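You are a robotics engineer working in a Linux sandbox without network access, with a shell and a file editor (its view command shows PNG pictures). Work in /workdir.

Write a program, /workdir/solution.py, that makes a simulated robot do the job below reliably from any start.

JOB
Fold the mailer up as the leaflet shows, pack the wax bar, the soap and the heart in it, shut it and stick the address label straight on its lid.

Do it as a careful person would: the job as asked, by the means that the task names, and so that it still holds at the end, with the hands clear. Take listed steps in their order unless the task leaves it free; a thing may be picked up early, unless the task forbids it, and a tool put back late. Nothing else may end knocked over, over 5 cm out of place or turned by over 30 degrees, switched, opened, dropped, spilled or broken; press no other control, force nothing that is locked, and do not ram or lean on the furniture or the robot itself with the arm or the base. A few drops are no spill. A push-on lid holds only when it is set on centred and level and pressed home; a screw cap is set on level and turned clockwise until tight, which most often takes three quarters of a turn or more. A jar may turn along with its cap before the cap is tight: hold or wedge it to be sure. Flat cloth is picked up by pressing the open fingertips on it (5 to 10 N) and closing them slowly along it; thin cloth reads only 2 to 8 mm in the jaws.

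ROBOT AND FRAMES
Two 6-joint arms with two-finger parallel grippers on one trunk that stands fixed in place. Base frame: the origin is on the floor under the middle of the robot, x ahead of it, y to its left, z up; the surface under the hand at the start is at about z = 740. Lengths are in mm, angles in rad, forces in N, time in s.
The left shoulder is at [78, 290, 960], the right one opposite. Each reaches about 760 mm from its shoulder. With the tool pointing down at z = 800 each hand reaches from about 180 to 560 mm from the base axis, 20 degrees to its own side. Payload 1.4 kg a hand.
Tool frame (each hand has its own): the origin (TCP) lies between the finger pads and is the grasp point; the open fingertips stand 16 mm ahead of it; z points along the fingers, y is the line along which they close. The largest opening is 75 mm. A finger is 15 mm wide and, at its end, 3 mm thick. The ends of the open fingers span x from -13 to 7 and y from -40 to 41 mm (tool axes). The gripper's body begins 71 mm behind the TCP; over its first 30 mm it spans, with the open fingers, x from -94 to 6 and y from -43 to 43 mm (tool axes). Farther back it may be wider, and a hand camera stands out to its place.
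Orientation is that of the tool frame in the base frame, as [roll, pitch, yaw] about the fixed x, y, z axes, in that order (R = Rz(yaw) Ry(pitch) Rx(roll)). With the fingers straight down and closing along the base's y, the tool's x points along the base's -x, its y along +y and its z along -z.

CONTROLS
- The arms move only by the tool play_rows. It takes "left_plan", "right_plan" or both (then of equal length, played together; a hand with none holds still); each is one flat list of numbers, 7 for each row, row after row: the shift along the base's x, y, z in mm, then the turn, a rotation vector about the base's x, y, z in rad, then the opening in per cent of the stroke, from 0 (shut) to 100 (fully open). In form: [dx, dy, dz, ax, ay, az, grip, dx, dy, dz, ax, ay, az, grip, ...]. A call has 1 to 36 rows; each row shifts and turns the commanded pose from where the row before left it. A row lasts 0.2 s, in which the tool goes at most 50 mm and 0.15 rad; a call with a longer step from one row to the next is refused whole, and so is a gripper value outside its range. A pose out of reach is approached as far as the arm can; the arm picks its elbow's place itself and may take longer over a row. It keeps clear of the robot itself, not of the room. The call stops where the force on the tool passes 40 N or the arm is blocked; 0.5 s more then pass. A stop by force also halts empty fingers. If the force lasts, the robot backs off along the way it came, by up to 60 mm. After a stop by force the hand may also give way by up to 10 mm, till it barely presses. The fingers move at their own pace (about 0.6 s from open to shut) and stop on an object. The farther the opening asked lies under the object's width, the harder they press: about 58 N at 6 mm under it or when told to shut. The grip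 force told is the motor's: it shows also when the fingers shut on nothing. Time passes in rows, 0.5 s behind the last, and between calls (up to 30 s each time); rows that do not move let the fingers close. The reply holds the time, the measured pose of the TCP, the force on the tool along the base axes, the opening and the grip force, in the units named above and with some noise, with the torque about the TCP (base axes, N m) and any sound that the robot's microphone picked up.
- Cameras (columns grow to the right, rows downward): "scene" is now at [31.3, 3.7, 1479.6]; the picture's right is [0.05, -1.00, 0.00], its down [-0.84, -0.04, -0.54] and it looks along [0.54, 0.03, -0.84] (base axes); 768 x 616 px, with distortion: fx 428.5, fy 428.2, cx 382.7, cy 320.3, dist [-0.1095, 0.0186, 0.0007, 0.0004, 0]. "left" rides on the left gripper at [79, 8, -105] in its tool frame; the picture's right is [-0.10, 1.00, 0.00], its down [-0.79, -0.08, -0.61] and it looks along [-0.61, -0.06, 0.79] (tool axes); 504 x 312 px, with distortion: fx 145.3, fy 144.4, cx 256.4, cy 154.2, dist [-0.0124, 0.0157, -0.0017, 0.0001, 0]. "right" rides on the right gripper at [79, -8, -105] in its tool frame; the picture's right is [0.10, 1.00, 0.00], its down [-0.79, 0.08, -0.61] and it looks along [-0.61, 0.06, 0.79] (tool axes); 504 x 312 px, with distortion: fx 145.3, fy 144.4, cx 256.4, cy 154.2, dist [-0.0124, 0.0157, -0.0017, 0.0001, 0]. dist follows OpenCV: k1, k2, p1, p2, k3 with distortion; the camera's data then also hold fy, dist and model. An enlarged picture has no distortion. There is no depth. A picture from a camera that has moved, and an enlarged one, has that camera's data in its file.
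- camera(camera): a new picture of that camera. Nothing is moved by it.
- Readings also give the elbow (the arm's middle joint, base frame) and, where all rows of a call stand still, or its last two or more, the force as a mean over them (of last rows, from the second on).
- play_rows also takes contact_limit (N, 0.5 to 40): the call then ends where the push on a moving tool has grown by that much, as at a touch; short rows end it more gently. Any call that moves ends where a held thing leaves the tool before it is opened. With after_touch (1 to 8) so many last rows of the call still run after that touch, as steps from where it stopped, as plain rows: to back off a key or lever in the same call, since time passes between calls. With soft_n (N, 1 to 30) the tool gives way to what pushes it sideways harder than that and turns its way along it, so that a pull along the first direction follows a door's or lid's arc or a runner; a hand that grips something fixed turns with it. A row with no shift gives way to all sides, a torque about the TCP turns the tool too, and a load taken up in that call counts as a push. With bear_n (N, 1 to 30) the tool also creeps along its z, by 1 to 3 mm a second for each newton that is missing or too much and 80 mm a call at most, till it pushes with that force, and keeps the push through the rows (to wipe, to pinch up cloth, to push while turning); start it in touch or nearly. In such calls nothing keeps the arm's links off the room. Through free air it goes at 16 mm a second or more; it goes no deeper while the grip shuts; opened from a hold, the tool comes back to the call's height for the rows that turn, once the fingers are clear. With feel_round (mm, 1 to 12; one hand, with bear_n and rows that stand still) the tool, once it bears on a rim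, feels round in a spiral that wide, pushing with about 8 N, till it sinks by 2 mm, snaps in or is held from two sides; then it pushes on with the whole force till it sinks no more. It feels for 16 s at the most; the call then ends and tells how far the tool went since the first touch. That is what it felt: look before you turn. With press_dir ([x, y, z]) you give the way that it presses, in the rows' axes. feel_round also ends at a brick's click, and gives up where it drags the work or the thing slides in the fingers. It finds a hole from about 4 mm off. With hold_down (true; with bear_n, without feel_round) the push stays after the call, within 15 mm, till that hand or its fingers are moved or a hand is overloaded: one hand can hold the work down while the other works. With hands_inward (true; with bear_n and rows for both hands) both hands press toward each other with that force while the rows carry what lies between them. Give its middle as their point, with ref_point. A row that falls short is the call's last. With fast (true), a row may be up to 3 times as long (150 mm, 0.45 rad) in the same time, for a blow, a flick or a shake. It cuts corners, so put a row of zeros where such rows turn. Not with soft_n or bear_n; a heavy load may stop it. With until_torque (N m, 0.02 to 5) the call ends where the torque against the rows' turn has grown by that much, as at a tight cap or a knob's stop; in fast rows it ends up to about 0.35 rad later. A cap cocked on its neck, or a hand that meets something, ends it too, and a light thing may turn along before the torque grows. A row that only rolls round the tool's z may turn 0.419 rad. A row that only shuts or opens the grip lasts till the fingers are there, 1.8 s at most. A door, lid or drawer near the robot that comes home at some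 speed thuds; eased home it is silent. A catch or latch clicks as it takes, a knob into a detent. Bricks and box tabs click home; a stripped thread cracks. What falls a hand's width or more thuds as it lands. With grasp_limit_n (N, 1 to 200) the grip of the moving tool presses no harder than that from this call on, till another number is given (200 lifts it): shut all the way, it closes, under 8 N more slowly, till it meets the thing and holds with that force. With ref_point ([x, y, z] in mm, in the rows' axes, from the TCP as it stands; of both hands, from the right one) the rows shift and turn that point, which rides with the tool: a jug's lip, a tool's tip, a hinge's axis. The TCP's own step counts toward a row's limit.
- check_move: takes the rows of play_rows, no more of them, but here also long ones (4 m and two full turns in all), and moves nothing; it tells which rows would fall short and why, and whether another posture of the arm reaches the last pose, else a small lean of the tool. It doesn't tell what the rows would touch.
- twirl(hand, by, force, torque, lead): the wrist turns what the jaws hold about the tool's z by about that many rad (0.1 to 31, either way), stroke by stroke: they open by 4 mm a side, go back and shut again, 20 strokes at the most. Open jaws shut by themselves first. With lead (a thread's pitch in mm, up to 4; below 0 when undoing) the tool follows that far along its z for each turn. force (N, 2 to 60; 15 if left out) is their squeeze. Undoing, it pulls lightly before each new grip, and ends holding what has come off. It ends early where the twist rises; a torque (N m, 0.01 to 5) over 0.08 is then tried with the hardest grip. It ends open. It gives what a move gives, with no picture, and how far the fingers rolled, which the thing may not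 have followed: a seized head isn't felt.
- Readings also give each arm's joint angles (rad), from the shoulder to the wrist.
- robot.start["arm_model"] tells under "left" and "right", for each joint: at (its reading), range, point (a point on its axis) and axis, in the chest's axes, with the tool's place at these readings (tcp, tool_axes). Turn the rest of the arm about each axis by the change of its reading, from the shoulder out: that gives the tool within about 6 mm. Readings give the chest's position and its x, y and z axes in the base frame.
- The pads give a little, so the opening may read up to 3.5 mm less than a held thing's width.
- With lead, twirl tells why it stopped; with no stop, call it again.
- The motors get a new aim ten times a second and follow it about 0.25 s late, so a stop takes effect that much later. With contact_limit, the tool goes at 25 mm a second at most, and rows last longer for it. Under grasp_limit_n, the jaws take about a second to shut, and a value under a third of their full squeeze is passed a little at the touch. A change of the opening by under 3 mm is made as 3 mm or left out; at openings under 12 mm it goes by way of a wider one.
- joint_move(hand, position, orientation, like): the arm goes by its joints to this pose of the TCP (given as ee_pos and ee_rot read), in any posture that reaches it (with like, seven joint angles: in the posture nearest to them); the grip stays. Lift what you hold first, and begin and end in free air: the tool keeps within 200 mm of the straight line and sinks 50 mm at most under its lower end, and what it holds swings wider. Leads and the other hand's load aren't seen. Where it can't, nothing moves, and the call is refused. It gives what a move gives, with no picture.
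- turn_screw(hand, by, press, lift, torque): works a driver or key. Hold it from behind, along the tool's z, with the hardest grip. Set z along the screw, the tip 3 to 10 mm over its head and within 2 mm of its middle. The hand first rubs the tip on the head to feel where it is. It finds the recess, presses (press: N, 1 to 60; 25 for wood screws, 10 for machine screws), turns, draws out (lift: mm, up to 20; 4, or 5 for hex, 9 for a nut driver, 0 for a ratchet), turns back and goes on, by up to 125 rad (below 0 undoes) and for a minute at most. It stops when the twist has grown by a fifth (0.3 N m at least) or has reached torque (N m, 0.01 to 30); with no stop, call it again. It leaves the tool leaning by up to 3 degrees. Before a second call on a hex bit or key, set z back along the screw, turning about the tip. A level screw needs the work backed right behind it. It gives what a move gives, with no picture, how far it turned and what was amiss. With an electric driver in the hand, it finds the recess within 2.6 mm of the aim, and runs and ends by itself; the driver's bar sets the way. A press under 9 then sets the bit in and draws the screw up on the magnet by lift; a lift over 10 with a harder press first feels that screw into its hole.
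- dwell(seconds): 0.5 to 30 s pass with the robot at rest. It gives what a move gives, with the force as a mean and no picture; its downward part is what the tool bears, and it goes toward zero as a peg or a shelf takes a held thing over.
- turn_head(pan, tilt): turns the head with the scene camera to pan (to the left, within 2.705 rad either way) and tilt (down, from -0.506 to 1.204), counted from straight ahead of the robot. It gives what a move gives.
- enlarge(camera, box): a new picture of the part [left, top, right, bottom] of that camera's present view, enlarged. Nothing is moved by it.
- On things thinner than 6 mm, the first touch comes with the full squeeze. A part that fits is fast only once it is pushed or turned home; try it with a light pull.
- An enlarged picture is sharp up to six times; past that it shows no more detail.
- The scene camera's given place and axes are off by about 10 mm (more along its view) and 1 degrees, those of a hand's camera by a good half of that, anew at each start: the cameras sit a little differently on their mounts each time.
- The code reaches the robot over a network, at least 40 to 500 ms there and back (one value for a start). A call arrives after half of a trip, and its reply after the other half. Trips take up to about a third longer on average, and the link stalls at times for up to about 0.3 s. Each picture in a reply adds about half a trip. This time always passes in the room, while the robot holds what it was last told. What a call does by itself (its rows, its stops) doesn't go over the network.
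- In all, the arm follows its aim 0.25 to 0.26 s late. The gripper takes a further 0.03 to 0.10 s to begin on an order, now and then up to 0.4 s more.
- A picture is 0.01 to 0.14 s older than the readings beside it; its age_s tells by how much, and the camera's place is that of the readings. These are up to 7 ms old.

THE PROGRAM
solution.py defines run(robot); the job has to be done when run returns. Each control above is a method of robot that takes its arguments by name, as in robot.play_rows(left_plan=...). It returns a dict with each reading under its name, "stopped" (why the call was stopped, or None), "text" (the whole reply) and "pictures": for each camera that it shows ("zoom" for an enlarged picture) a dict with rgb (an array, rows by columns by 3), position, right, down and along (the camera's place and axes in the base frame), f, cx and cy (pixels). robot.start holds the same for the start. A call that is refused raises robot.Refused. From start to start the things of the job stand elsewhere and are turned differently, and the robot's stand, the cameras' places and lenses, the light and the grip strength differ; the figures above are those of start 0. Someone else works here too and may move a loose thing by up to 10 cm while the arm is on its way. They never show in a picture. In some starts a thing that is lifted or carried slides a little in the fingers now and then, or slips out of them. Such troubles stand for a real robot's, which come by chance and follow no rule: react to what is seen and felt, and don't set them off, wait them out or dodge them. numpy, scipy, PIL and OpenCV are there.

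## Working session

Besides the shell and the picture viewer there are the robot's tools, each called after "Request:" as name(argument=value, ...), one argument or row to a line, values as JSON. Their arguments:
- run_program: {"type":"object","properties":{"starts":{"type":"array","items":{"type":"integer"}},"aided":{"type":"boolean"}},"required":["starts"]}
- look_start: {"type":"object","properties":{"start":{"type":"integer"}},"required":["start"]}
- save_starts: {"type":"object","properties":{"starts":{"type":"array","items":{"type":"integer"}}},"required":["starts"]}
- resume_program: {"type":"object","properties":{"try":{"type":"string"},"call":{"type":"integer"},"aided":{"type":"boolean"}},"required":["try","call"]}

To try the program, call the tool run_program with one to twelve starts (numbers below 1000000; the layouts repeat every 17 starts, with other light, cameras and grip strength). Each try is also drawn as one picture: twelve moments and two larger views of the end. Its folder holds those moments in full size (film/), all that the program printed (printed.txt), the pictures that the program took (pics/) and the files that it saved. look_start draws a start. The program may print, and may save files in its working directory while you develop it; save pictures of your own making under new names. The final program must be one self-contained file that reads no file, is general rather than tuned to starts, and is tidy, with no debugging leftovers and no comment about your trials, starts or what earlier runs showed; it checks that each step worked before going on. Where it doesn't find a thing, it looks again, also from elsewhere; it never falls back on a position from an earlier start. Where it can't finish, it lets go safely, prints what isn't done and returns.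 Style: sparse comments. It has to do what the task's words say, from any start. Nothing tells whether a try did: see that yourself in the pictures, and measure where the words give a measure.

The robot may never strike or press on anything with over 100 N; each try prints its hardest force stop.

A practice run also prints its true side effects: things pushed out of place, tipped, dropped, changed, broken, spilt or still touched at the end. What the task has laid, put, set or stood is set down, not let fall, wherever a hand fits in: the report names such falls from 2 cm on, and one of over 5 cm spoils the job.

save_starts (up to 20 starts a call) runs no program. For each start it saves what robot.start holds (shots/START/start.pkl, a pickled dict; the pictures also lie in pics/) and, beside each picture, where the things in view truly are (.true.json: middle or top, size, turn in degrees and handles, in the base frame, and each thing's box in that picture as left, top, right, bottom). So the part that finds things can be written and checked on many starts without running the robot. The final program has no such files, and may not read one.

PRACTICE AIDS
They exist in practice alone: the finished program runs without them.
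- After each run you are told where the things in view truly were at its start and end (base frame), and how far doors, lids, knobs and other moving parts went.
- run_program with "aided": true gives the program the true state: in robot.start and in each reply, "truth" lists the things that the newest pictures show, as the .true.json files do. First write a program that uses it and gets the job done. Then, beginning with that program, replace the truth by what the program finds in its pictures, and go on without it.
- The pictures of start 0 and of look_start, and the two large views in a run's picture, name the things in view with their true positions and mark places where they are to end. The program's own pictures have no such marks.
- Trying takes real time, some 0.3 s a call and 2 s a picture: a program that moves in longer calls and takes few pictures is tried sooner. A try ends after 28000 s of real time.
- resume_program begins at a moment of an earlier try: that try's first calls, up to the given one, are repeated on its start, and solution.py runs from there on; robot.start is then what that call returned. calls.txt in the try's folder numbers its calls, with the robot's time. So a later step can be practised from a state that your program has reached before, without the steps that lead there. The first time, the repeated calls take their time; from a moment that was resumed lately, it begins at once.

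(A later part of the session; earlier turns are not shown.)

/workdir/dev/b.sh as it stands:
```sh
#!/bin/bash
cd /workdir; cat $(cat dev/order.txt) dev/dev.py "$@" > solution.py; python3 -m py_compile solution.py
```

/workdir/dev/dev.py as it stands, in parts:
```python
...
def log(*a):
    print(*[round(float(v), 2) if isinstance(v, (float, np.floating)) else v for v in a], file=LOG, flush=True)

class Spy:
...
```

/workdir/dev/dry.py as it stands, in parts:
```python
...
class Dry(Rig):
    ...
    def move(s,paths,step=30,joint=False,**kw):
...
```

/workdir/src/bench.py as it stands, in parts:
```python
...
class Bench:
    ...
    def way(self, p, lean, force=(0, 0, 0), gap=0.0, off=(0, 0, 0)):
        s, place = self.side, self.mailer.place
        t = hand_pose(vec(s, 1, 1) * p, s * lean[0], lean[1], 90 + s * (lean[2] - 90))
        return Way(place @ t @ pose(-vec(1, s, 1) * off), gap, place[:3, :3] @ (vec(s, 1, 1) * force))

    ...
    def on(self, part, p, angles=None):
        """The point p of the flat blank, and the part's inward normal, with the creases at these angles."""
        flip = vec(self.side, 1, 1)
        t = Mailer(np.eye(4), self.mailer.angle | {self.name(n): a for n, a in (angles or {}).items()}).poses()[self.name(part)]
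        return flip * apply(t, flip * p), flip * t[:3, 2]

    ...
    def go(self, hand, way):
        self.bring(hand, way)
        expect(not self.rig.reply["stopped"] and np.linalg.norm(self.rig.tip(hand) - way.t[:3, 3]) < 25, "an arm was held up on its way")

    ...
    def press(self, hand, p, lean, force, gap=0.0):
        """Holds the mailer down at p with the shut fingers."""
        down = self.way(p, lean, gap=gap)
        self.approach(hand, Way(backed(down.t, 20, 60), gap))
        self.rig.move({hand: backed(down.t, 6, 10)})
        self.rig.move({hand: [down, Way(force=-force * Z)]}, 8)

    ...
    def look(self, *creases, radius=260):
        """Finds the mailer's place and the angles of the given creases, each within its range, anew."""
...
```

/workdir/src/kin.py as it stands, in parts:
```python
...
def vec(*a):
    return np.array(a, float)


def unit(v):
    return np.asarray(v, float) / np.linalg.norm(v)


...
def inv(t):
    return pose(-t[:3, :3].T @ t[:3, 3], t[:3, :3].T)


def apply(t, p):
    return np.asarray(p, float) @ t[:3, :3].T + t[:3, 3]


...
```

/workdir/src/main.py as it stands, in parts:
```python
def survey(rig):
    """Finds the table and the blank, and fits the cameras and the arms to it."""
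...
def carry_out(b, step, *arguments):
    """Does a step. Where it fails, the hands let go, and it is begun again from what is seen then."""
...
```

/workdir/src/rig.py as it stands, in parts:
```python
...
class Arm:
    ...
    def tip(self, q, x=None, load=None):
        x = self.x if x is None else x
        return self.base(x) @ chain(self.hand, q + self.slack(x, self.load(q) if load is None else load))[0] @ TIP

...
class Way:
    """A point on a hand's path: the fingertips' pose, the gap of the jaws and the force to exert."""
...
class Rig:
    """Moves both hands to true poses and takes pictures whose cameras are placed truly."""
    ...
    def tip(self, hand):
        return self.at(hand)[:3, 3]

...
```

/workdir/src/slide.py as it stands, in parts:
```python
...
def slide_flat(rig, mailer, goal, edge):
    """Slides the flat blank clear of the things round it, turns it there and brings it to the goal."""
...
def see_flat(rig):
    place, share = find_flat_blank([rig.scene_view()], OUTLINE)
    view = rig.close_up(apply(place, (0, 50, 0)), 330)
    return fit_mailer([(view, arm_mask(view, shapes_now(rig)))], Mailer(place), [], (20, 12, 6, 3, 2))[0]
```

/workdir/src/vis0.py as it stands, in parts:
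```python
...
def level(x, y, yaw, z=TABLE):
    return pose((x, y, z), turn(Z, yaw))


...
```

```bash
cd /workdir; sed -n '/CHECKPOINT held/,$p' runs/079_start23/log.txt | sed -E 's/@=\([^)]*\)//; s/  +/ /g' | cut -c1-130;  for s in 19 22 28 36 45; do echo "## $s"; grep -E "survey [0-9]|^park|in hand|FAILED|RETRY" runs/079_start$s/log.txt | cut -c1-100; sed -n '/CHECKPOINT held/,$p' runs/079_start$s/log.txt | grep -E "under|in3|lift3" | sed -E 's/@=\([^)]*\)//; s/  +/ /g; s/ e\[.*//' | tr '\n' '|' | sed 's/---/\n/g'; echo; done
```

```text
CHECKPOINT held call 102 t 217.1 cpu 14
--- under 0 0
104 15 L[-30.5 303.8 16.6] e[-0.5 -0. 0.9] f[ 0.1 0.2 -0.5] g0.0
105 down L[-30.8 303.1 0.8] e[-0.8 0.2 0.1] f[ 0. 0.1 -1.9] g0.0
106 in0 L[-31.9 298. 1.3] e[-1.9 2.1 0.6] f[ 0.2 -1.2 -2.1] g0.0
107 in1 L[-30.6 295.6 1.5] e[-0.6 -0.3 0.9] f[ 0.2 -3.9 -2.7] g0.0
108 in2 L[-30.4 296.1 2.4] e[-0.4 0.2 1.7] f[ 0.2 -2.8 -1.6] g0.0
109 in3 L[-30.1 294.9 1.1] e[-0.1 -1.1 0.9] f[-0. -2.8 -1.1] g0.0
111 lift0 L[-31.4 294.3 3.3] e[-1.4 -0.7 -0.2] f[ 0.1 -3. 0.2] g0.0
113 lift1 lid=2 back=2 L[-30.9 293.2 11.1] e[-0.9 -1.5 0.9] f[ 0.1 -2.9 -0.3] g0.0
115 lift2 L[-31. 290.5 18.5] e[-1. -3. 1.9] f[-0.1 -2.1 0.1] g0.0
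117 lift3 lid=5 back=5 L[-27.9 277.7 22.8] e[ 2.1 3.3 -1.7] f[-0. -2.4 -0. ] g0.0
120 off back=0 L[-29.4 324.6 94.2] e[-0.6 -1.5 1.7] f[ 0.1 0.4 -0.1] g0.0
--- under 0 -3
122 15 L[-31.5 303.3 13.7] e[-1.5 -0.5 1. ] f[ 0.1 0.2 -0.7] g0.0
123 down L[-31.6 303.1 1. ] e[-1.6 0.2 3.3] f[ 0.2 0.5 -4. ] g0.0
124 in0 L[-30.9 301. 1.6] e[-0.9 5.2 3.9] f[ 0.4 -1.4 -3.8] g0.0
125 in1 L[-31.2 300.5 2.1] e[-1.2 4.6 4.4] f[ 0.3 -4.4 -4.1] g0.0
126 in2 L[-30.9 299.3 2.4] e[-0.9 3.4 4.7] f[ 0.4 -2.9 -3. ] g0.0
127 in3 L[-30.7 295.2 0.9] e[-0.7 -0.8 3.7] f[ 0.2 -2.8 -3.1] g0.0
129 lift0 lid=0 L[-30.8 294.4 1.9] e[-0.8 -0.6 1.5] f[ 0.1 -3.1 -0.9] g0.0
131 lift1 L[-31.9 293.1 8.6] e[-1.9 -1.6 1.3] f[ 0.4 -2.9 -0.7] g0.0
133 lift2 lid=2 back=2 L[-31.6 290.6 16.2] e[-1.6 -2.8 2.6] f[ 0.3 -2.4 -0.2] g0.0
135 lift3 lid=4 back=4 L[-29.1 277. 20.9] e[ 0.9 2.6 -0.7] f[-0.2 -2.3 0.1] g0.0
138 off back=0 L[-30.4 324.2 91.3] e[-0.9 -1. 1.5] f[-0.2 0.2 0. ] g0.0
--- under 0 3
140 15 L[-31.2 303.8 19.9] e[-1.2 -0.1 1.2] f[ 0.2 0.3 -0.8] g0.0
141 down L[-32.9 299.4 1.2] e[-2.9 -3.5 -2.5] f[ 0.2 0.5 -0.9] g0.0
142 in0 L[-32.8 296.3 1.7] e[-2.8 0.4 -2. ] f[ 0.2 -1.2 -0.7] g0.0
143 in1 L[-31.6 296.3 2.1] e[-1.6 0.4 -1.5] f[ 0. -4.3 -1. ] g0.0
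144 in2 L[-32.5 296.8 4.2] e[-2.5 0.9 0.5] f[ 0.4 -3. -0.8] g0.0
145 in3 L[-31.9 294.9 3.5] e[-1.9 -1. 0.3] f[ 0.1 -2.8 -0.7] g0.0
147 lift0 lid=1 L[-32.7 294.2 6.1] e[-2.7 -0.8 -0.4] f[ 0.2 -3. 0.3] g0.0
149 lift1 back=2 L[-33.1 292.7 15.2] e[-3.1 -2. 2. ] f[ 0.3 -2.9 -0.9] g0.0
151 lift2 lid=3 back=4 L[-32.4 290.1 22.1] e[-2.4 -3.4 2.4] f[ 0.2 -2.1 0.1] g0.0
153 lift3 lid=5 L[-29.1 277.7 27.1] e[ 0.9 3.3 -0.5] f[ 0.2 -2.7 -0.4] g0.0
156 off back=0 L[-29.8 324.1 99. ] e[-0.5 -1.9 2.5] f[ 0.1 0.4 -0.2] g0.0
--- under 0 0
158 15 L[-30.6 303.6 17.1] e[-0.6 -0.3 1.4] f[ 0.2 0.3 -0.9] g0.0
159 down L[-31.5 301.6 1.3] e[-1.5 -1.3 0.6] f[ 0.2 0.4 -2.6] g0.0
160 in0 L[-31. 296.1 1.3] e[-1. 0.2 0.6] f[ 0.2 -0.8 -2.4] g0.0
161 in1 L[-30.8 296.3 1.8] e[-0.8 0.5 1.1] f[ 0.3 -3.9 -2.7] g0.0
162 in2 L[-30.6 296.6 2.5] e[-0.6 0.7 1.8] f[ 0.3 -2.8 -1.6] g0.0
163 in3 L[-30.7 295.2 1.1] e[-0.7 -0.8 0.9] f[-0.1 -2.9 -1. ] g0.0
165 lift0 lid=1 L[-31.4 294.1 4.6] e[-1.4 -0.9 1.2] f[ 0. -2.8 -0.6] g0.0
167 lift1 back=2 L[-31.2 293. 12.8] e[-1.2 -1.7 2.6] f[ 0.2 -2.9 -1.4] g0.0
169 lift2 lid=3 L[-31.3 289.8 19.5] e[-1.3 -3.6 2.9] f[-0.2 -2.2 0.2] g0.0
171 lift3 lid=5 back=5 L[-28.9 277.1 24.8] e[1.1 2.7 0.2] f[ 0.1 -2.5 -0.5] g0.0
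174 off back=0 L[-31.4 324.1 95.7] e[-1.6 -2. 2.1] f[0.1 0.6 0.1] g0.0
label [ 497.9 -379.1 816.5] -92.66 1.0
(0, 1) 25.0
label [ 496.6 -377.4 816. ] -92.47 0.99
185 snap 9 lid=0 
185 up [([496.0, -385.0, 880.0], -93.0, 50, [848.0, 912.0])] R[ -0.5 -27. 89.4] e[-0.5 1. -0.6] f[ 0.2 -1.2 0.9] g0.1
in hand 0.95 [ 1.7 -0.2 3.7] [-4.5 0.2 0.6]
## 19
survey 199.0 530 [-5.1 -4.2 -0. ] [352.0 -148.0 -111.0] 
park wax bar (41, 15, 0) [560. 458. 740.] 0
park soap (47, 35, 0) [565. 366. 740.] 0
park heart (51, 15, 0) [370. 458. 740.] 0
in hand 0.93 [-3.3 -3.3  0.5] [-5.2 -0.4  0.2]

 under 0 0|118 in3 L[-31.3 295.5 0.9]|126 lift3 L[-28.6 271. 25.7]|
 under 0 -3|136 in3 L[-31. 299.8 1.3]|144 lift3 L[-28. 270.4 22.5]|
 under 0 3|154 in3 L[-30. 295.5 1.1]|162 lift3 lid=5 back=5 L[-27.6 277.8 23.8]|
 under 0 0|172 in3 L[-29.7 296.1 1.3]|180 lift3 lid=4 back=4 L[-26.1 278.5 20.8]|
## 22
survey 222.4 524 [-44.5 -18.6  -0. ] [516.0 -152.0 -132.0] 
park heart (51, 15, 0) [560. 458. 740.] 0
park soap (47, 15, 0) [565. 366. 740.] 0
park wax bar (41, 15, 0) [470. 458. 740.] 0
in hand 0.93 [-0.5 -0.9  3.2] [-4.3 -0.4  0.8]

 under 0 0|119 in3 L[-32. 295.7 -0. ]|127 lift3 lid=4 back=4 L[-28.7 278.4 20.6]|
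 under 0 -3|137 in3 L[-30.7 296. -0.6]|145 lift3 lid=4 back=4 L[-29. 277.4 19.1]|
 under 0 3|155 in3 L[-32.1 295.8 1. ]|163 lift3 lid=5 back=5 L[-29.2 276.5 23.1]|
 under 0 0|173 in3 L[-30.6 295.6 -0.3]|181 lift3 lid=5 back=5 L[-29.4 276.5 21.8]|
## 28
survey 231.4 488 [10.7 -4.1 -0. ] [432.0 -156.0 -45.0] 
park soap (47, 15, 0) [560. 452. 740.] 0
park heart (51, 25, 0) [565. 360. 740.] 0
park wax bar (41, 15, 0) [370. 452. 740.] 0
in hand 0.93 [0.2 1.4 0.8] [-4.7 -0.2 -0.1]

 under 0 0|106 in3 L[-29.8 293.6 0.1]|114 lift3 lid=4 back=5 L[-27.4 278.9 23.4]|
 under 0 -3|124 in3 L[-29.6 294. -0.2]|132 lift3 lid=4 L[-27.8 278.4 20. ]|
 under 0 3|142 in3 L[-30. 294.2 2.4]|150 lift3 lid=5 L[-26.9 277.9 26.6]|
 under 0 0|160 in3 L[-30.1 294.1 0.4]|168 lift3 lid=4 back=5 L[-27.1 278. 23.2]|
## 36
survey 199.0 528 [15.9 -0.7 -0. ] [332.0 -152.0 -111.0] 
park wax bar (41, 15, 0) [560. 458. 740.] 0
park soap (47, 35, 0) [565. 366. 740.] 0
park heart (51, 15, 0) [370. 458. 740.] 0
in hand 0.96 [-0.1  0.5 -0.2] [-4.9 -0.5  1.4]

 under 0 0|117 in3 L[-28.9 295.6 0.9]|125 lift3 L[-29.9 272. 28.7]|
 under 0 -3|135 in3 L[-29.4 296. 0.8]|143 lift3 lid=4 L[-27.4 278.5 19.8]|
 under 0 3|153 in3 L[-28.6 295.6 3. ]|161 lift3 lid=5 back=5 L[-27.5 278.4 25.1]|
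 under 0 0|171 in3 L[-30.1 296. 0.5]|179 lift3 lid=5 back=5 L[-28.3 279.1 24.7]|
## 45
survey 233.8 468 [  2.  -31.1  -0. ] [432.0 -148.0 -48.0] 
park soap (47, 15, 0) [560. 432. 740.] 0
park heart (51, 25, 0) [565. 340. 740.] 0
park wax bar (41, 15, 0) [470. 432. 740.] -20
in hand 0.93 [-3.  -1.4 -0.7] [-4.8 -0.2  0.2]

 under 0 0|110 in3 L[-29.7 293.9 -1.2]|118 lift3 lid=5 back=5 L[-28.7 278. 21.7]|
 under 0 -3|128 in3 L[-30. 294.5 -1.4]|136 lift3 lid=4 L[-27.3 277.7 18.4]|
 under 0 3|146 in3 L[-31.3 294.7 1.1]|154 lift3 lid=5 L[-28.9 276.3 25. ]|
 under 0 0|164 in3 L[-30.7 294.4 -0.9]|172 lift3 lid=5 back=5 L[-29. 275.5 22.9]|
```

```bash
cd /workdir && for s in 19 36; do echo "## $s"; sed -n '/CHECKPOINT held/,/^label/p' runs/079_start$s/log.txt | grep -vE " 15 | off " | sed -E 's/@=\([^)]*\)//; s/  +/ /g' | cut -c1-130 | head -41 | awk -v s=$s 's==19 || NR<=11 || NR>=32'; done
```

```text
## 19
CHECKPOINT held call 111 t 199.4 cpu 15
--- under 0 0
114 down L[-31.8 302.6 1.5] e[-1.8 -0.3 0.8] f[ 0.1 0.2 -2.5] g0.0
115 in0 L[-32. 299.4 1.7] e[-2. 3.5 1. ] f[ 0.6 -1.2 -2.6] g0.0
116 in1 L[-31.5 298.4 1.9] e[-1.5 2.6 1.2] f[ 0.4 -4.3 -2.8] g0.0
117 in2 L[-31.3 296.7 2.4] e[-1.3 0.9 1.7] f[ 0.3 -3. -1.8] g0.0
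118 in3 L[-31.3 295.5 0.9] e[-1.3 -0.5 0.7] f[ 0.3 -3. -1.2] g0.0
120 lift0 L[-32. 294.7 3.3] e[-2. -0.3 -0.2] f[ 0.4 -3. -0.2] g0.0
122 lift1 L[-31.9 294.1 8.8] e[-1.9 -0.6 -1.5] f[ 0.2 -2.9 1. ] g0.0
124 lift2 L[-30.5 283.5 20.2] e[ -0.5 -10. 3.6] f[0.1 0.6 0.7] g0.0
126 lift3 L[-28.6 271. 25.7] e[ 1.4 -3.4 1.1] f[0. 0.4 0.2] g0.0
 LOWROOM 128 left 0.02 [-26. 56. 81. 87. 40. -49.]
--- under 0 -3
132 down L[-31.6 302.1 1.5] e[-1.6 -0.8 3.8] f[ 0.4 0.8 -4.8] g0.0
133 in0 L[-31.1 301.4 1.9] e[-1.1 5.5 4.2] f[ 0.5 -1.3 -4.3] g0.0
134 in1 L[-31.3 301.7 2.1] e[-1.3 5.8 4.4] f[ 0.4 -4.6 -4.3] g0.0
135 in2 L[-31. 301.3 2.3] e[-1. 5.4 4.6] f[ 0.4 -3.4 -3. ] g0.0
136 in3 L[-31. 299.8 1.3] e[-1. 3.8 4.1] f[ 0.2 -3.8 -3.3] g0.0
138 lift0 L[-31.2 294.7 1.1] e[-1.2 -0.3 0.6] f[ 0.3 -3.2 -0.7] g0.0
140 lift1 L[-31.3 294.3 6.3] e[-1.3 -0.4 -1. ] f[ 0.4 -3. 0.3] g0.0
142 lift2 L[-30.1 285.4 17.7] e[-0.1 -8.1 4.1] f[ 0.1 -0.3 -0. ] g0.0
144 lift3 L[-28. 270.4 22.5] e[ 2. -4.1 0.9] f[0.1 0.7 0.3] g0.0
 LOWROOM 146 left 0.03 [-26. 57. 81. 86. 39. -49.]
--- under 0 3
150 down L[-30.8 301.1 1.4] e[-0.8 -1.8 -2.3] f[ 0.2 -0. -1.1] g0.0
151 in0 L[-30.2 296.5 1.5] e[-0.2 0.7 -2.2] f[ 0.5 -1.2 -1.2] g0.0
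152 in1 L[-30. 296.5 2. ] e[-0. 0.6 -1.7] f[ 0.4 -4.3 -1.5] g0.0
153 in2 L[-29.9 296.4 2.2] e[ 0.1 0.5 -1.5] f[ 0.4 -3.2 -0.1] g0.0
154 in3 L[-30. 295.5 1.1] e[ 0. -0.5 -2. ] f[ 0.2 -3.1 0.4] g0.0
156 lift0 L[-30.9 295.2 4.8] e[-0.9 0.2 -1.7] f[ 0.2 -3.2 0.9] g0.0
158 lift1 lid=2 back=2 L[-30.8 294.1 12. ] e[-0.8 -0.6 -1.3] f[ 0.3 -2.9 0.7] g0.0
160 lift2 L[-29.3 291.5 18.9] e[ 0.7 -2. -0.7] f[ 0.2 -2.2 0.3] g0.0
162 lift3 lid=5 back=5 L[-27.6 277.8 23.8] e[ 2.4 3.4 -3.8] f[ 0.1 -2.1 0.5] g0.0
 LOWROOM 164 left 0.06 [-26. 60. 80. 85. 40. -50.]
 LOWROOM 164 left 0.0 [-26. 56. 80. 88. 40. -50.]
--- under 0 0
168 down L[-30.4 301.8 1.5] e[-0.4 -1.1 0.8] f[ 0.3 0.4 -3. ] g0.0
169 in0 L[-30.6 297.9 1.5] e[-0.6 2. 0.8] f[ 0.3 -1.3 -2.7] g0.0
170 in1 L[-29.8 297.4 2.2] e[0.2 1.5 1.5] f[ 0.4 -4.1 -3.3] g0.0
171 in2 L[-30.3 297.6 2.2] e[-0.3 1.7 1.5] f[ 0.4 -3. -1.7] g0.0
172 in3 L[-29.7 296.1 1.3] e[0.3 0.1 1.1] f[ 0.3 -2.9 -1.8] g0.0
## 36
CHECKPOINT held call 110 t 202.3 cpu 15
--- under 0 0
113 down L[-30.6 302.6 1. ] e[-0.6 -0.3 0.3] f[ 0.1 0.3 -2.2] g0.0
114 in0 L[-30. 297.9 1.3] e[-0. 2.1 0.6] f[ 0.2 -1.1 -2.2] g0.0
115 in1 L[-29.5 296.2 1.3] e[0.5 0.3 0.6] f[ 0.2 -3.8 -2.6] g0.0
116 in2 L[-29.4 296.4 2.8] e[0.6 0.5 2.1] f[ 0.4 -2.4 -2. ] g0.0
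117 in3 L[-28.9 295.6 0.9] e[ 1.1 -0.4 0.7] f[-0. -2.9 -1. ] g0.0
119 lift0 L[-29.1 295. 3. ] e[ 0.9 0. -0.4] f[-0. -3.3 0.2] g0.0
121 lift1 lid=2 back=2 L[-29.9 294.1 10.1] e[ 0.1 -0.6 -0.2] f[ 0.1 -3. 0.1] g0.0
123 lift2 lid=0 back=0 L[-30.5 284.1 25.2] e[-0.5 -9.4 8.6] f[-0.2 -0.7 -0.6] g0.0
125 lift3 L[-29.9 272. 28.7] e[ 0.1 -2.4 4.1] f[ 0.3 -0.8 -0.5] g0.0
159 lift2 L[-28.4 291.3 21.5] e[ 1.6 -2.1 1.9] f[-0.1 -2.6 -0.3] g0.0
161 lift3 lid=5 back=5 L[-27.5 278.4 25.1] e[ 2.5 4. -2.5] f[-0.2 -2.6 0.2] g0.0
 LOWROOM 163 left 0.01 [-27. 55. 81. 87. 39. -49.]
--- under 0 0
167 down L[-30.8 302. 1. ] e[-0.8 -0.8 0.3] f[ 0.2 0.3 -2.4] g0.0
168 in0 L[-30.1 298.3 1.3] e[-0.1 2.4 0.6] f[ 0.3 -1.1 -2.4] g0.0
169 in1 L[-30.2 297.2 1.3] e[-0.2 1.3 0.6] f[ 0.3 -3.9 -2.5] g0.0
170 in2 L[-29.9 297.2 1.7] e[0.1 1.3 1. ] f[ 0.3 -2.8 -1.2] g0.0
171 in3 L[-30.1 296. 0.5] e[-0.1 0.1 0.3] f[ 0.1 -2.8 -0.7] g0.0
173 lift0 L[-30.7 294.9 4.8] e[-0.7 -0.1 1.4] f[ 0.2 -2.9 -1. ] g0.0
```

```bash
cd /workdir && cat > dev/e41.py <<'E'
def under(b,name,lean0,dz,mid):
    rig=b.rig
    def roll(p, lean, force=(0, 0, 0), lean_x=0):
        return b.way(vec(*p)+(0,0,dz), (lean_x, lean, 180), force, off=(0, -2, 0))
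    def lifted(angle, lean, y=293, push=3, lean_x=0):
        p = b.on("tuck", (-30, y, 0), {"back": angle, "lid": angle, "tuck": angle / 4})[0]
        inward = unit(vec(-30, 59, 0) - p)
        return roll(p, lean, push * inward + 0.1 * angle * np.cross(inward, X), lean_x)
    b.go(L, roll((-30, 303, 45), lean0))
    rig.move({L: [roll((-30, 302, 15), lean0), roll((-30, 301, 0), lean0), roll((-30, 301, 0), lean0, (0, 0, -2))]}, 8)
    rig.move({L: [roll((-30, 294, 0), lean, force) for lean, force in ((lean0, (0, -1, -2)), (lean0, (0, -4, -2)), (lean0, (0, -3, -0.5)), (-5, (0, -3, -0.5)))]
                     + [lifted(*m) for m in mid]}, 4)
    t=apply(inv(b.mailer.place),rig.tip(L))
    log('RESULT',name,int(t[1]>274.5),t)
    rig.move({L: [lifted(4, 62, 305, 0), b.way((-30,310,60),(0,30,180)), b.way((-30,280,30),(0,0,180))]},15)
    rig.move({L: [b.way((-30,280,3),(0,0,180)),Way(force=-5*Z),Way(),b.way((-30,285,40),(0,-10,180))]},10)
OLD=((0.5,5),(1.5,20),(2.5,56),(4,62,275,1))
LOW=((0.2,5),(0.6,20),(1.2,56),(3,62,275,1))
HARD=((0.5,5,293,4.5),(1.5,20,293,4.5),(2.5,56,293,4),(4,62,275,1))
def run(robot):
    robot=Spy(robot); b=survey(Rig(robot))
    try:
        carry_out(b,clear_goods)
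        b.mailer = slide_flat(b.rig, see_flat(b.rig), level(max(390, b.edge + 140), -10, 0), b.edge)
        b.press(R, (-25, -42, 2), (-1, -53, 179), 15)
        for k in range(3):
            for v in (('lean30',-30,0.5,OLD),('old',-20,0,OLD),('up2',-20,2,OLD),('low',-20,0.5,LOW),('hard',-20,0.5,HARD)): under(b,*v)
            b.look()
    except Exception: log('FAILED',traceback.format_exc()[-700:])
E
dev/b.sh dev/e41.py
```

```text
(no output)
```

Request:
run_program(
  starts=[23,19,36,21,17,38],
)

```text
start 23: the program ran to its end; ended at 489 s after 174 calls; force stops 0; side effects: order box is still touched; picture: runs/080_start23/film.png
truly, at the start (base frame, mm): mailer middle [511.0, -165.0, 741.0], turned -28.0 degrees; wax bar middle [430.0, 254.0, 748.0], turned -119.0 degrees; mailer inside top [512.0, -161.0, 743.0], turned -28.0 degrees; soap middle [452.0, 426.0, 748.0], turned 150.0 degrees; heart middle [585.0, 244.0, 748.0], turned 115.0 degrees; address label middle [503.0, -386.0, 815.0], turned -93.0 degrees; label feeder middle [544.0, -389.0, 777.0], turned -93.0 degrees; mailer front wall middle [469.0, -244.0, 741.0], turned to 0.0 degrees (shut 90.0, open 0.0); mailer right front ear middle [576.0, -300.0, 741.0], turned to -0.0 degrees (shut 90.0, open 0.0); mailer left front ear middle [362.0, -187.0, 741.0], turned to -0.0 degrees (shut 90.0, open 0.0)
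truly, at the end (base frame, mm): mailer middle [402.0, -6.0, 741.0], turned -2.0 degrees; wax bar middle [572.0, 365.0, 748.0], turned -176.0 degrees; mailer inside top [402.0, -2.0, 743.0], turned -2.0 degrees; soap middle [565.0, 455.0, 748.0], turned -164.0 degrees; heart middle [386.0, 462.0, 748.0], turned 110.0 degrees; address label middle [503.0, -386.0, 815.0], turned -93.0 degrees; mailer front wall middle [399.0, -97.0, 742.0], turned to 0.1 degrees (shut 90.0, open 0.0); mailer tuck flap middle [411.0, 258.0, 742.0], turned to 0.0 degrees (shut 90.0, open 0.0); mailer left front ear middle [278.0, -92.0, 742.0], turned to 0.0 degrees (shut 90.0, open 0.0); mailer left outer wall middle [272.0, -2.0, 742.0], turned to 0.0 degrees (shut 90.0, open 0.0); mailer lid middle [408.0, 173.0, 742.0], turned to -0.0 degrees (shut 90.0, open 0.0); mailer left lid wing middle [298.0, 177.0, 742.0], turned to 0.1 degrees (shut 90.0, open 0.0); mailer right front ear middle [520.0, -100.0, 742.0], turned to 0.0 degrees (shut 90.0, open 0.0); mailer back wall middle [405.0, 84.0, 742.0], turned to 0.0 degrees (shut 90.0, open 0.0); mailer left wall top middle [237.0, -1.0, 742.0], turned to -0.0 degrees (shut 90.0, open 0.0); mailer right outer wall middle [532.0, -11.0, 742.0], turned to 0.0 degrees (shut 90.0, open 0.0)
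truly, parts that move: mailer front wall turns from 90 (shut) to 0 (open) degrees: 0 at the start, 0 to 0.1 on the way, 0.1 at the end; mailer right front ear turns from 90 (shut) to 0 (open) degrees: -0 at the start, -0 to -0 on the way, 0 at the end; mailer left front ear turns from 90 (shut) to 0 (open) degrees: -0 at the start, -0 to 0.1 on the way, 0 at the end; mailer left outer wall turns from 90 (shut) to 0 (open) degrees: -0 at the start, -0 to -0 on the way, 0 at the end; mailer left back ear turns from 90 (shut) to 0 (open) degrees: 0 at the start, 0 to 0 on the way, 0 at the end; mailer left lid wing turns from 90 (shut) to 0 (open) degrees: 0 at the start, 0 to 0.1 on the way, 0.1 at the end; mailer left wall top turns from 90 (shut) to 0 (open) degrees: 0 at the start, 0 to 0 on the way, -0 at the end; mailer left inner wall turns from 90 (shut) to 0 (open) degrees: 0 at the start, 0 to 0 on the way, 0 at the end

start 19: the program ran to its end; ended at 456 s after 187 calls; force stops 0; side effects: order box is still touched; picture: runs/080_start19/film.png
truly, at the start (base frame, mm): mailer middle [341.0, -151.0, 741.0], turned -111.0 degrees; wax bar middle [430.0, 287.0, 748.0], turned 74.0 degrees; mailer inside top [344.0, -153.0, 743.0], turned -111.0 degrees; soap middle [629.0, 174.0, 748.0], turned 175.0 degrees; heart middle [536.0, 133.0, 748.0], turned -67.0 degrees; address label middle [305.0, -453.0, 815.0], turned -78.0 degrees; mailer front wall middle [256.0, -119.0, 741.0], turned to 0.0 degrees (shut 90.0, open 0.0); mailer left front ear middle [301.0, -6.0, 741.0], turned to -0.0 degrees (shut 90.0, open 0.0); mailer right front ear middle [214.0, -232.0, 741.0], turned to -0.0 degrees (shut 90.0, open 0.0);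 mailer back wall middle [425.0, -184.0, 741.0], turned to -0.0 degrees (shut 90.0, open 0.0); mailer left outer wall middle [387.0, -30.0, 741.0], turned to -0.0 degrees (shut 90.0, open 0.0); mailer right outer wall middle [294.0, -273.0, 741.0], turned to -0.0 degrees (shut 90.0, open 0.0); mailer left wall top middle [400.0, 3.0, 741.0], turned to 0.0 degrees (shut 90.0, open 0.0); mailer right wall top middle [281.0, -305.0, 741.0], turned to 0.0 degrees (shut 90.0, open 0.0); mailer left back ear middle [467.0, -70.0, 741.0], turned to 0.0 degrees (shut 90.0, open 0.0); mailer right back ear middle [380.0, -296.0, 741.0], turned to 0.0 degrees (shut 90.0, open 0.0)
truly, at the end (base frame, mm): mailer middle [380.0, -8.0, 741.0], turned -1.0 degrees; wax bar middle [552.0, 460.0, 748.0], turned 19.0 degrees; mailer inside top [380.0, -4.0, 743.0], turned -1.0 degrees; soap middle [552.0, 368.0, 748.0], turned -173.0 degrees; heart middle [352.0, 454.0, 748.0], turned -64.0 degrees; mailer front wall middle [379.0, -98.0, 742.0], turned to 0.1 degrees (shut 90.0, open 0.0); mailer tuck flap middle [385.0, 257.0, 742.0], turned to -0.0 degrees (shut 90.0, open 0.0); mailer left front ear middle [257.0, -95.0, 742.0], turned to 0.0 degrees (shut 90.0, open 0.0); mailer lid middle [383.0, 172.0, 742.0], turned to -0.0 degrees (shut 90.0, open 0.0); mailer left outer wall middle [250.0, -6.0, 741.0], turned to 0.0 degrees (shut 90.0, open 0.0); mailer left lid wing middle [273.0, 174.0, 742.0], turned to 0.1 degrees (shut 90.0, open 0.0); mailer right front ear middle [500.0, -99.0, 742.0], turned to 0.0 degrees (shut 90.0, open 0.0); mailer back wall middle [382.0, 83.0, 742.0], turned to 0.0 degrees (shut 90.0, open 0.0); mailer left wall top middle [215.0, -5.0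, 742.0], turned to 0.1 degrees (shut 90.0, open 0.0); mailer right outer wall middle [510.0, -10.0, 741.0], turned to -0.0 degrees (shut 90.0, open 0.0); mailer left back ear middle [261.0, 83.0, 742.0], turned to 0.0 degrees (shut 90.0, open 0.0)
truly, parts that move: mailer front wall turns from 90 (shut) to 0 (open) degrees: 0 at the start, 0 to 0.1 on the way, 0.1 at the end; mailer left front ear turns from 90 (shut) to 0 (open) degrees: -0 at the start, -0 to -0 on the way, 0 at the end; mailer right front ear turns from 90 (shut) to 0 (open) degrees: -0 at the start, -0 to -0 on the way, 0 at the end; mailer back wall turns from 90 (shut) to 0 (open) degrees: -0 at the start, -0 to 4.7 on the way, 0 at the end; mailer left outer wall turns from 90 (shut) to 0 (open) degrees: -0 at the start, -0 to -0 on the way, 0 at the end; mailer right outer wall turns from 90 (shut) to 0 (open) degrees: -0 at the start, -0 to -0 on the way, -0 at the end; mailer left wall top turns from 90 (shut) to 0 (open) degrees: 0 at the start, 0 to 0.1 on the way, 0.1 at the end; mailer right wall top turns from 90 (shut) to 0 (open) degrees: 0 at the start, 0 to 0.1 on the way, 0.1 at the end

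start 36: the program ran to its end; ended at 451 s after 183 calls; force stops 0; side effects: order box is still touched; picture: runs/080_start36/film.png
truly, at the start (base frame, mm): mailer middle [341.0, -151.0, 741.0], turned -111.0 degrees; wax bar middle [430.0, 287.0, 748.0], turned 74.0 degrees; mailer inside top [344.0, -153.0, 743.0], turned -111.0 degrees; soap middle [629.0, 174.0, 748.0], turned 175.0 degrees; heart middle [536.0, 133.0, 748.0], turned -67.0 degrees; address label middle [305.0, -453.0, 815.0], turned -78.0 degrees; mailer right outer wall middle [294.0, -273.0, 741.0], turned to -0.0 degrees (shut 90.0, open 0.0); mailer back wall middle [425.0, -184.0, 741.0], turned to -0.0 degrees (shut 90.0, open 0.0); mailer right back ear middle [380.0, -296.0, 741.0], turned to 0.0 degrees (shut 90.0, open 0.0); mailer front wall middle [256.0, -119.0, 741.0], turned to 0.0 degrees (shut 90.0, open 0.0); mailer right wall top middle [281.0, -305.0, 741.0], turned to 0.0 degrees (shut 90.0, open 0.0); mailer right front ear middle [214.0, -232.0, 741.0], turned to -0.0 degrees (shut 90.0, open 0.0); mailer right inner wall middle [269.0, -337.0, 741.0], turned to 0.0 degrees (shut 90.0, open 0.0); mailer lid middle [508.0, -216.0, 741.0], turned to -0.0 degrees (shut 90.0, open 0.0); mailer left outer wall middle [387.0, -30.0, 741.0], turned to -0.0 degrees (shut 90.0, open 0.0); mailer right lid wing middle [469.0, -319.0, 741.0], turned to 0.0 degrees (shut 90.0, open 0.0)
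truly, at the end (base frame, mm): mailer middle [379.0, -5.0, 741.0], turned -2.0 degrees; wax bar middle [549.0, 458.0, 748.0], turned 17.0 degrees; mailer inside top [379.0, -1.0, 743.0], turned -2.0 degrees; soap middle [551.0, 367.0, 748.0], turned -172.0 degrees; heart middle [350.0, 454.0, 748.0], turned -64.0 degrees; address label middle [305.0, -453.0, 815.0], turned -78.0 degrees; mailer front wall middle [377.0, -96.0, 742.0], turned to 0.0 degrees (shut 90.0, open 0.0); mailer tuck flap middle [387.0, 259.0, 742.0], turned to 0.0 degrees (shut 90.0, open 0.0); mailer left front ear middle [256.0, -91.0, 742.0], turned to 0.0 degrees (shut 90.0, open 0.0); mailer lid middle [385.0, 174.0, 742.0], turned to -0.0 degrees (shut 90.0, open 0.0); mailer left outer wall middle [249.0, -1.0, 742.0], turned to 0.0 degrees (shut 90.0, open 0.0); mailer left lid wing middle [274.0, 178.0, 742.0], turned to 0.1 degrees (shut 90.0, open 0.0); mailer back wall middle [382.0, 85.0, 742.0], turned to 0.0 degrees (shut 90.0, open 0.0); mailer right front ear middle [498.0, -98.0, 742.0], turned to 0.0 degrees (shut 90.0, open 0.0); mailer left wall top middle [215.0, 0.0, 742.0], turned to -0.0 degrees (shut 90.0, open 0.0); mailer right outer wall middle [509.0, -9.0, 742.0], turned to 0.0 degrees (shut 90.0, open 0.0)
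truly, parts that move: mailer right outer wall turns from 90 (shut) to 0 (open) degrees: -0 at the start, -0 to -0 on the way, 0 at the end; mailer back wall turns from 90 (shut) to 0 (open) degrees: -0 at the start, -0 to 5.1 on the way, 0 at the end; mailer right back ear turns from 90 (shut) to 0 (open) degrees: 0 at the start, 0 to 0.1 on the way, 0.1 at the end; mailer front wall turns from 90 (shut) to 0 (open) degrees: 0 at the start, 0 to 0.1 on the way, 0 at the end; mailer right wall top turns from 90 (shut) to 0 (open) degrees: 0 at the start, 0 to 0.4 on the way, 0.4 at the end; mailer right front ear turns from 90 (shut) to 0 (open) degrees: -0 at the start, -0 to -0 on the way, 0 at the end; mailer right inner wall turns from 90 (shut) to 0 (open) degrees: 0 at the start, 0 to 0.3 on the way, 0.3 at the end; mailer lid turns from 90 (shut) to 0 (open) degrees: -0 at the start, -0 to 4.9 on the way, -0 at the end

start 21: the program ran to its end; ended at 391 s after 164 calls; force stops 0; side effects: order box is still touched; picture: runs/080_start21/film.png
truly, at the start (base frame, mm): mailer middle [386.0, -65.0, 741.0], turned -15.0 degrees; wax bar middle [228.0, 449.0, 748.0], turned -87.0 degrees; mailer inside top [387.0, -61.0, 743.0], turned -15.0 degrees; soap middle [506.0, 306.0, 748.0], turned 0.0 degrees; heart middle [272.0, 282.0, 748.0], turned 176.0 degrees; address label middle [385.0, -379.0, 815.0], turned -63.0 degrees; mailer left outer wall middle [261.0, -33.0, 741.0], turned to -0.0 degrees (shut 90.0, open 0.0); mailer left wall top middle [227.0, -24.0, 741.0], turned to 0.0 degrees (shut 90.0, open 0.0); mailer left front ear middle [247.0, -121.0, 741.0], turned to -0.0 degrees (shut 90.0, open 0.0); mailer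 left inner wall middle [194.0, -15.0, 741.0], turned to 0.0 degrees (shut 90.0, open 0.0); mailer left back ear middle [291.0, 51.0, 741.0], turned to 0.0 degrees (shut 90.0, open 0.0); mailer front wall middle [364.0, -153.0, 741.0], turned to 0.0 degrees (shut 90.0, open 0.0); mailer back wall middle [409.0, 23.0, 741.0], turned to -0.0 degrees (shut 90.0, open 0.0); mailer left lid wing middle [325.0, 137.0, 741.0], turned to 0.0 degrees (shut 90.0, open 0.0); mailer tuck flap middle [453.0, 191.0, 741.0], turned to -0.0 degrees (shut 90.0, open 0.0); mailer lid middle [431.0, 108.0, 741.0], turned to -0.0 degrees (shut 90.0, open 0.0)
truly, at the end (base frame, mm): mailer middle [400.0, -5.0, 741.0], turned -1.0 degrees; wax bar middle [228.0, 449.0, 748.0], turned -87.0 degrees; mailer inside top [401.0, -1.0, 743.0], turned -1.0 degrees; soap middle [562.0, 461.0, 748.0], turned 18.0 degrees; heart middle [580.0, 372.0, 748.0], turned 99.0 degrees; address label middle [385.0, -379.0, 815.0], turned -63.0 degrees; mailer front wall middle [399.0, -95.0, 742.0], turned to 0.1 degrees (shut 90.0, open 0.0); mailer tuck flap middle [405.0, 259.0, 742.0], turned to -0.0 degrees (shut 90.0, open 0.0); mailer left front ear middle [278.0, -92.0, 742.0], turned to 0.0 degrees (shut 90.0, open 0.0); mailer lid middle [404.0, 174.0, 742.0], turned to -0.0 degrees (shut 90.0, open 0.0); mailer left outer wall middle [270.0, -3.0, 742.0], turned to 0.0 degrees (shut 90.0, open 0.0); mailer left lid wing middle [293.0, 177.0, 742.0], turned to 0.1 degrees (shut 90.0, open 0.0); mailer back wall middle [402.0, 85.0, 742.0], turned to 0.0 degrees (shut 90.0, open 0.0); mailer right front ear middle [520.0, -97.0, 742.0], turned to 0.0 degrees (shut 90.0, open 0.0); mailer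 left wall top middle [236.0, -2.0, 742.0], turned to -0.0 degrees (shut 90.0, open 0.0); mailer right outer wall middle [530.0, -7.0, 742.0], turned to 0.0 degrees (shut 90.0, open 0.0)
truly, parts that move: mailer left outer wall turns from 90 (shut) to 0 (open) degrees: -0 at the start, -0 to -0 on the way, 0 at the end; mailer left wall top turns from 90 (shut) to 0 (open) degrees: 0 at the start, 0 to 0 on the way, -0 at the end; mailer left front ear turns from 90 (shut) to 0 (open) degrees: -0 at the start, -0 to -0 on the way, 0 at the end; mailer left inner wall turns from 90 (shut) to 0 (open) degrees: 0 at the start, 0 to 0 on the way, 0 at the end; mailer left back ear turns from 90 (shut) to 0 (open) degrees: 0 at the start, 0 to 0 on the way, 0 at the end; mailer front wall turns from 90 (shut) to 0 (open) degrees: 0 at the start, 0 to 0.1 on the way, 0.1 at the end; mailer back wall turns from 90 (shut) to 0 (open) degrees: -0 at the start, -0 to 4.8 on the way, 0 at the end; mailer left lid wing turns from 90 (shut) to 0 (open) degrees: 0 at the start, 0 to 0.1 on the way, 0.1 at the end

start 17: the program ran to its end; ended at 395 s after 161 calls; force stops 0; side effects: order box is still touched; picture: runs/080_start17/film.png
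truly, at the start (base frame, mm): mailer middle [479.0, -118.0, 741.0], turned -10.0 degrees; wax bar middle [322.0, 362.0, 748.0], turned 64.0 degrees; mailer inside top [480.0, -114.0, 743.0], turned -10.0 degrees; soap middle [368.0, 249.0, 748.0], turned 149.0 degrees; heart middle [612.0, 395.0, 748.0], turned 148.0 degrees; address label middle [460.0, -385.0, 815.0], turned -90.0 degrees; mailer left lid wing middle [402.0, 79.0, 741.0], turned to 0.0 degrees (shut 90.0, open 0.0); label feeder middle [501.0, -385.0, 777.0], turned -90.0 degrees; mailer tuck flap middle [526.0, 142.0, 741.0], turned to -0.0 degrees (shut 90.0, open 0.0); mailer left back ear middle [376.0, -9.0, 741.0], turned to 0.0 degrees (shut 90.0, open 0.0); mailer lid middle [511.0, 59.0, 741.0], turned to -0.0 degrees (shut 90.0, open 0.0); mailer back wall middle [495.0, -29.0, 741.0], turned to -0.0 degrees (shut 90.0, open 0.0); mailer left inner wall middle [283.0, -83.0, 741.0], turned to 0.0 degrees (shut 90.0, open 0.0); mailer left wall top middle [317.0, -89.0, 741.0], turned to 0.0 degrees (shut 90.0, open 0.0); mailer left outer wall middle [351.0, -95.0, 741.0], turned to -0.0 degrees (shut 90.0, open 0.0); mailer left front ear middle [344.0, -184.0, 741.0], turned to -0.0 degrees (shut 90.0, open 0.0)
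truly, at the end (base frame, mm): mailer middle [400.0, 3.0, 741.0], turned 0.0 degrees; wax bar middle [546.0, 473.0, 748.0], turned 20.0 degrees; mailer inside top [400.0, 7.0, 743.0], turned 0.0 degrees; soap middle [455.0, 472.0, 748.0], turned -156.0 degrees; heart middle [612.0, 395.0, 748.0], turned 148.0 degrees; address label middle [460.0, -385.0, 815.0], turned -90.0 degrees; mailer front wall middle [400.0, -87.0, 742.0], turned to 0.1 degrees (shut 90.0, open 0.0); mailer tuck flap middle [403.0, 268.0, 742.0], turned to 0.0 degrees (shut 90.0, open 0.0); mailer left front ear middle [278.0, -85.0, 742.0], turned to 0.0 degrees (shut 90.0, open 0.0); mailer lid middle [402.0, 183.0, 742.0], turned to -0.0 degrees (shut 90.0, open 0.0); mailer left outer wall middle [270.0, 4.0, 742.0], turned to 0.0 degrees (shut 90.0, open 0.0); mailer left lid wing middle [292.0, 184.0, 742.0], turned to 0.1 degrees (shut 90.0, open 0.0); mailer right front ear middle [521.0, -87.0, 742.0], turned to 0.0 degrees (shut 90.0, open 0.0); mailer back wall middle [401.0, 94.0, 742.0], turned to 0.0 degrees (shut 90.0, open 0.0); mailer left wall top middle [235.0, 5.0, 742.0], turned to -0.0 degrees (shut 90.0, open 0.0); mailer right outer wall middle [530.0, 2.0, 742.0], turned to 0.0 degrees (shut 90.0, open 0.0)
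truly, parts that move: mailer left lid wing turns from 90 (shut) to 0 (open) degrees: 0 at the start, 0 to 0.1 on the way, 0.1 at the end; mailer tuck flap turns from 90 (shut) to 0 (open) degrees: -0 at the start, -0 to 1.2 on the way, 0 at the end; mailer left back ear turns from 90 (shut) to 0 (open) degrees: 0 at the start, 0 to 0 on the way, 0 at the end; mailer lid turns from 90 (shut) to 0 (open) degrees: -0 at the start, -0 to 5 on the way, -0 at the end; mailer back wall turns from 90 (shut) to 0 (open) degrees: -0 at the start, -0 to 5.2 on the way, 0 at the end; mailer left inner wall turns from 90 (shut) to 0 (open) degrees: 0 at the start, 0 to 0 on the way, 0 at the end; mailer left wall top turns from 90 (shut) to 0 (open) degrees: 0 at the start, 0 to 0 on the way, -0 at the end; mailer left outer wall turns from 90 (shut) to 0 (open) degrees: -0 at the start, -0 to -0 on the way, 0 at the end

start 38: the program ran to its end; ended at 405 s after 168 calls; force stops 0; side effects: order box is still touched; picture: runs/080_start38/film.png
truly, at the start (base frame, mm): mailer middle [386.0, -65.0, 741.0], turned -15.0 degrees; wax bar middle [228.0, 449.0, 748.0], turned -87.0 degrees; mailer inside top [387.0, -61.0, 743.0], turned -15.0 degrees; soap middle [506.0, 306.0, 748.0], turned 0.0 degrees; heart middle [272.0, 282.0, 748.0], turned 176.0 degrees; address label middle [385.0, -379.0, 815.0], turned -63.0 degrees; mailer front wall middle [364.0, -153.0, 741.0], turned to 0.0 degrees (shut 90.0, open 0.0); mailer tuck flap middle [453.0, 191.0, 741.0], turned to -0.0 degrees (shut 90.0, open 0.0); mailer left front ear middle [247.0, -121.0, 741.0], turned to -0.0 degrees (shut 90.0, open 0.0); mailer left outer wall middle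 [261.0, -33.0, 741.0], turned to -0.0 degrees (shut 90.0, open 0.0); mailer left lid wing middle [325.0, 137.0, 741.0], turned to 0.0 degrees (shut 90.0, open 0.0); mailer left wall top middle [227.0, -24.0, 741.0], turned to 0.0 degrees (shut 90.0, open 0.0); mailer lid middle [431.0, 108.0, 741.0], turned to -0.0 degrees (shut 90.0, open 0.0); mailer back wall middle [409.0, 23.0, 741.0], turned to -0.0 degrees (shut 90.0, open 0.0); mailer left back ear middle [291.0, 51.0, 741.0], turned to 0.0 degrees (shut 90.0, open 0.0); mailer left inner wall middle [194.0, -15.0, 741.0], turned to 0.0 degrees (shut 90.0, open 0.0)
truly, at the end (base frame, mm): mailer middle [396.0, -2.0, 741.0], turned 0.0 degrees; wax bar middle [228.0, 449.0, 748.0], turned -87.0 degrees; mailer inside top [396.0, 2.0, 743.0], turned 0.0 degrees; soap middle [563.0, 459.0, 748.0], turned 18.0 degrees; heart middle [578.0, 371.0, 748.0], turned 102.0 degrees; address label middle [385.0, -379.0, 815.0], turned -63.0 degrees; mailer front wall middle [396.0, -92.0, 742.0], turned to 0.0 degrees (shut 90.0, open 0.0); mailer tuck flap middle [399.0, 262.0, 742.0], turned to -0.0 degrees (shut 90.0, open 0.0); mailer left front ear middle [274.0, -90.0, 742.0], turned to 0.0 degrees (shut 90.0, open 0.0); mailer lid middle [398.0, 177.0, 742.0], turned to -0.0 degrees (shut 90.0, open 0.0); mailer left outer wall middle [266.0, -1.0, 741.0], turned to 0.0 degrees (shut 90.0, open 0.0); mailer left lid wing middle [288.0, 179.0, 742.0], turned to 0.0 degrees (shut 90.0, open 0.0); mailer right front ear middle [517.0, -92.0, 742.0], turned to 0.0 degrees (shut 90.0, open 0.0); mailer back wall middle [397.0, 88.0, 742.0], turned to 0.0 degrees (shut 90.0, open 0.0); mailer left wall top middle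 [232.0, -1.0, 742.0], turned to -0.0 degrees (shut 90.0, open 0.0); mailer right outer wall middle [526.0, -3.0, 742.0], turned to 0.0 degrees (shut 90.0, open 0.0)
truly, parts that move: mailer front wall turns from 90 (shut) to 0 (open) degrees: 0 at the start, 0 to 0 on the way, 0 at the end; mailer tuck flap turns from 90 (shut) to 0 (open) degrees: -0 at the start, -0 to 1 on the way, -0 at the end; mailer left front ear turns from 90 (shut) to 0 (open) degrees: -0 at the start, -0 to -0 on the way, 0 at the end; mailer left outer wall turns from 90 (shut) to 0 (open) degrees: -0 at the start, -0 to -0 on the way, 0 at the end; mailer left lid wing turns from 90 (shut) to 0 (open) degrees: 0 at the start, 0 to 0 on the way, 0 at the end; mailer left wall top turns from 90 (shut) to 0 (open) degrees: 0 at the start, 0 to 0 on the way, -0 at the end; mailer lid turns from 90 (shut) to 0 (open) degrees: -0 at the start, -0 to 4.4 on the way, -0 at the end; mailer back wall turns from 90 (shut) to 0 (open) degrees: -0 at the start, -0 to 4.3 on the way, 0 at the end
```

```bash
cd /workdir; for v in lean30 old up2 low hard; do echo -n "$v: "; for d in runs/080_*; do echo -n "$(grep "RESULT $v" $d/log.txt | awk '{printf $3}') "; done; echo; done; grep -h "RESULT" runs/080_start19/log.txt runs/080_start23/log.txt; grep -hE "FAILED|LOWROOM" runs/080*/log.txt | sort | uniq | head
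```

```text
lean30: 111 110 111 000 001 110 
old: 111 100 111 000 000 100 
up2: 111 111 111 000 111 111 
low: 111 111 111 000 001 111 
hard: 011 000 111 001 001 110 
RESULT lean30 1 [-28.1 278.3  23. ]
RESULT old 1 [-27.6 279.1  21.7]
RESULT up2 1 [-28.  279.8  22.7]
RESULT low 1 [-27.7 279.9  13.2]
RESULT hard 0 [-30.4 272.1  26.7]
RESULT lean30 1 [-28.4 278.1  21.3]
RESULT old 0 [-30.4 272.5  26.4]
RESULT up2 1 [-30.5 279.6  22. ]
RESULT low 1 [-31.5 275.   20.2]
RESULT hard 0 [-31.7 273.2  25.8]
RESULT lean30 0 [-30.9 273.1  26.1]
RESULT old 0 [-32.1 272.9  25.6]
RESULT up2 1 [-31.  280.9  21.9]
RESULT low 1 [-32.5 274.7  18.8]
RESULT hard 0 [-32.3 274.4  24.9]
RESULT lean30 0 [-29.8 271.6  27.5]
RESULT old 0 [-29.4 272.4  27.7]
RESULT up2 0 [-28.8 272.   29.5]
RESULT low 0 [-29.1 273.6  21.8]
RESULT hard 0 [-29.6 272.7  29.3]
RESULT lean30 0 [-29.6 272.   29.4]
RESULT old 0 [-29.1 272.1  28.5]
RESULT up2 0 [-28.5 271.7  31.5]
RESULT low 0 [-28.5 273.5  22.7]
RESULT hard 0 [-28.6 272.3  30.5]
RESULT lean30 0 [-27.7 272.3  30.1]
RESULT old 0 [-27.7 271.9  30.1]
RESULT up2 0 [-27.8 272.5  32.3]
RESULT low 0 [-26.8 273.7  23.9]
RESULT hard 1 [-25.2 283.1  25. ]
  LOWROOM 21 left 0.0 [ 42.  66.  14.  80. 106.  30.]
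```

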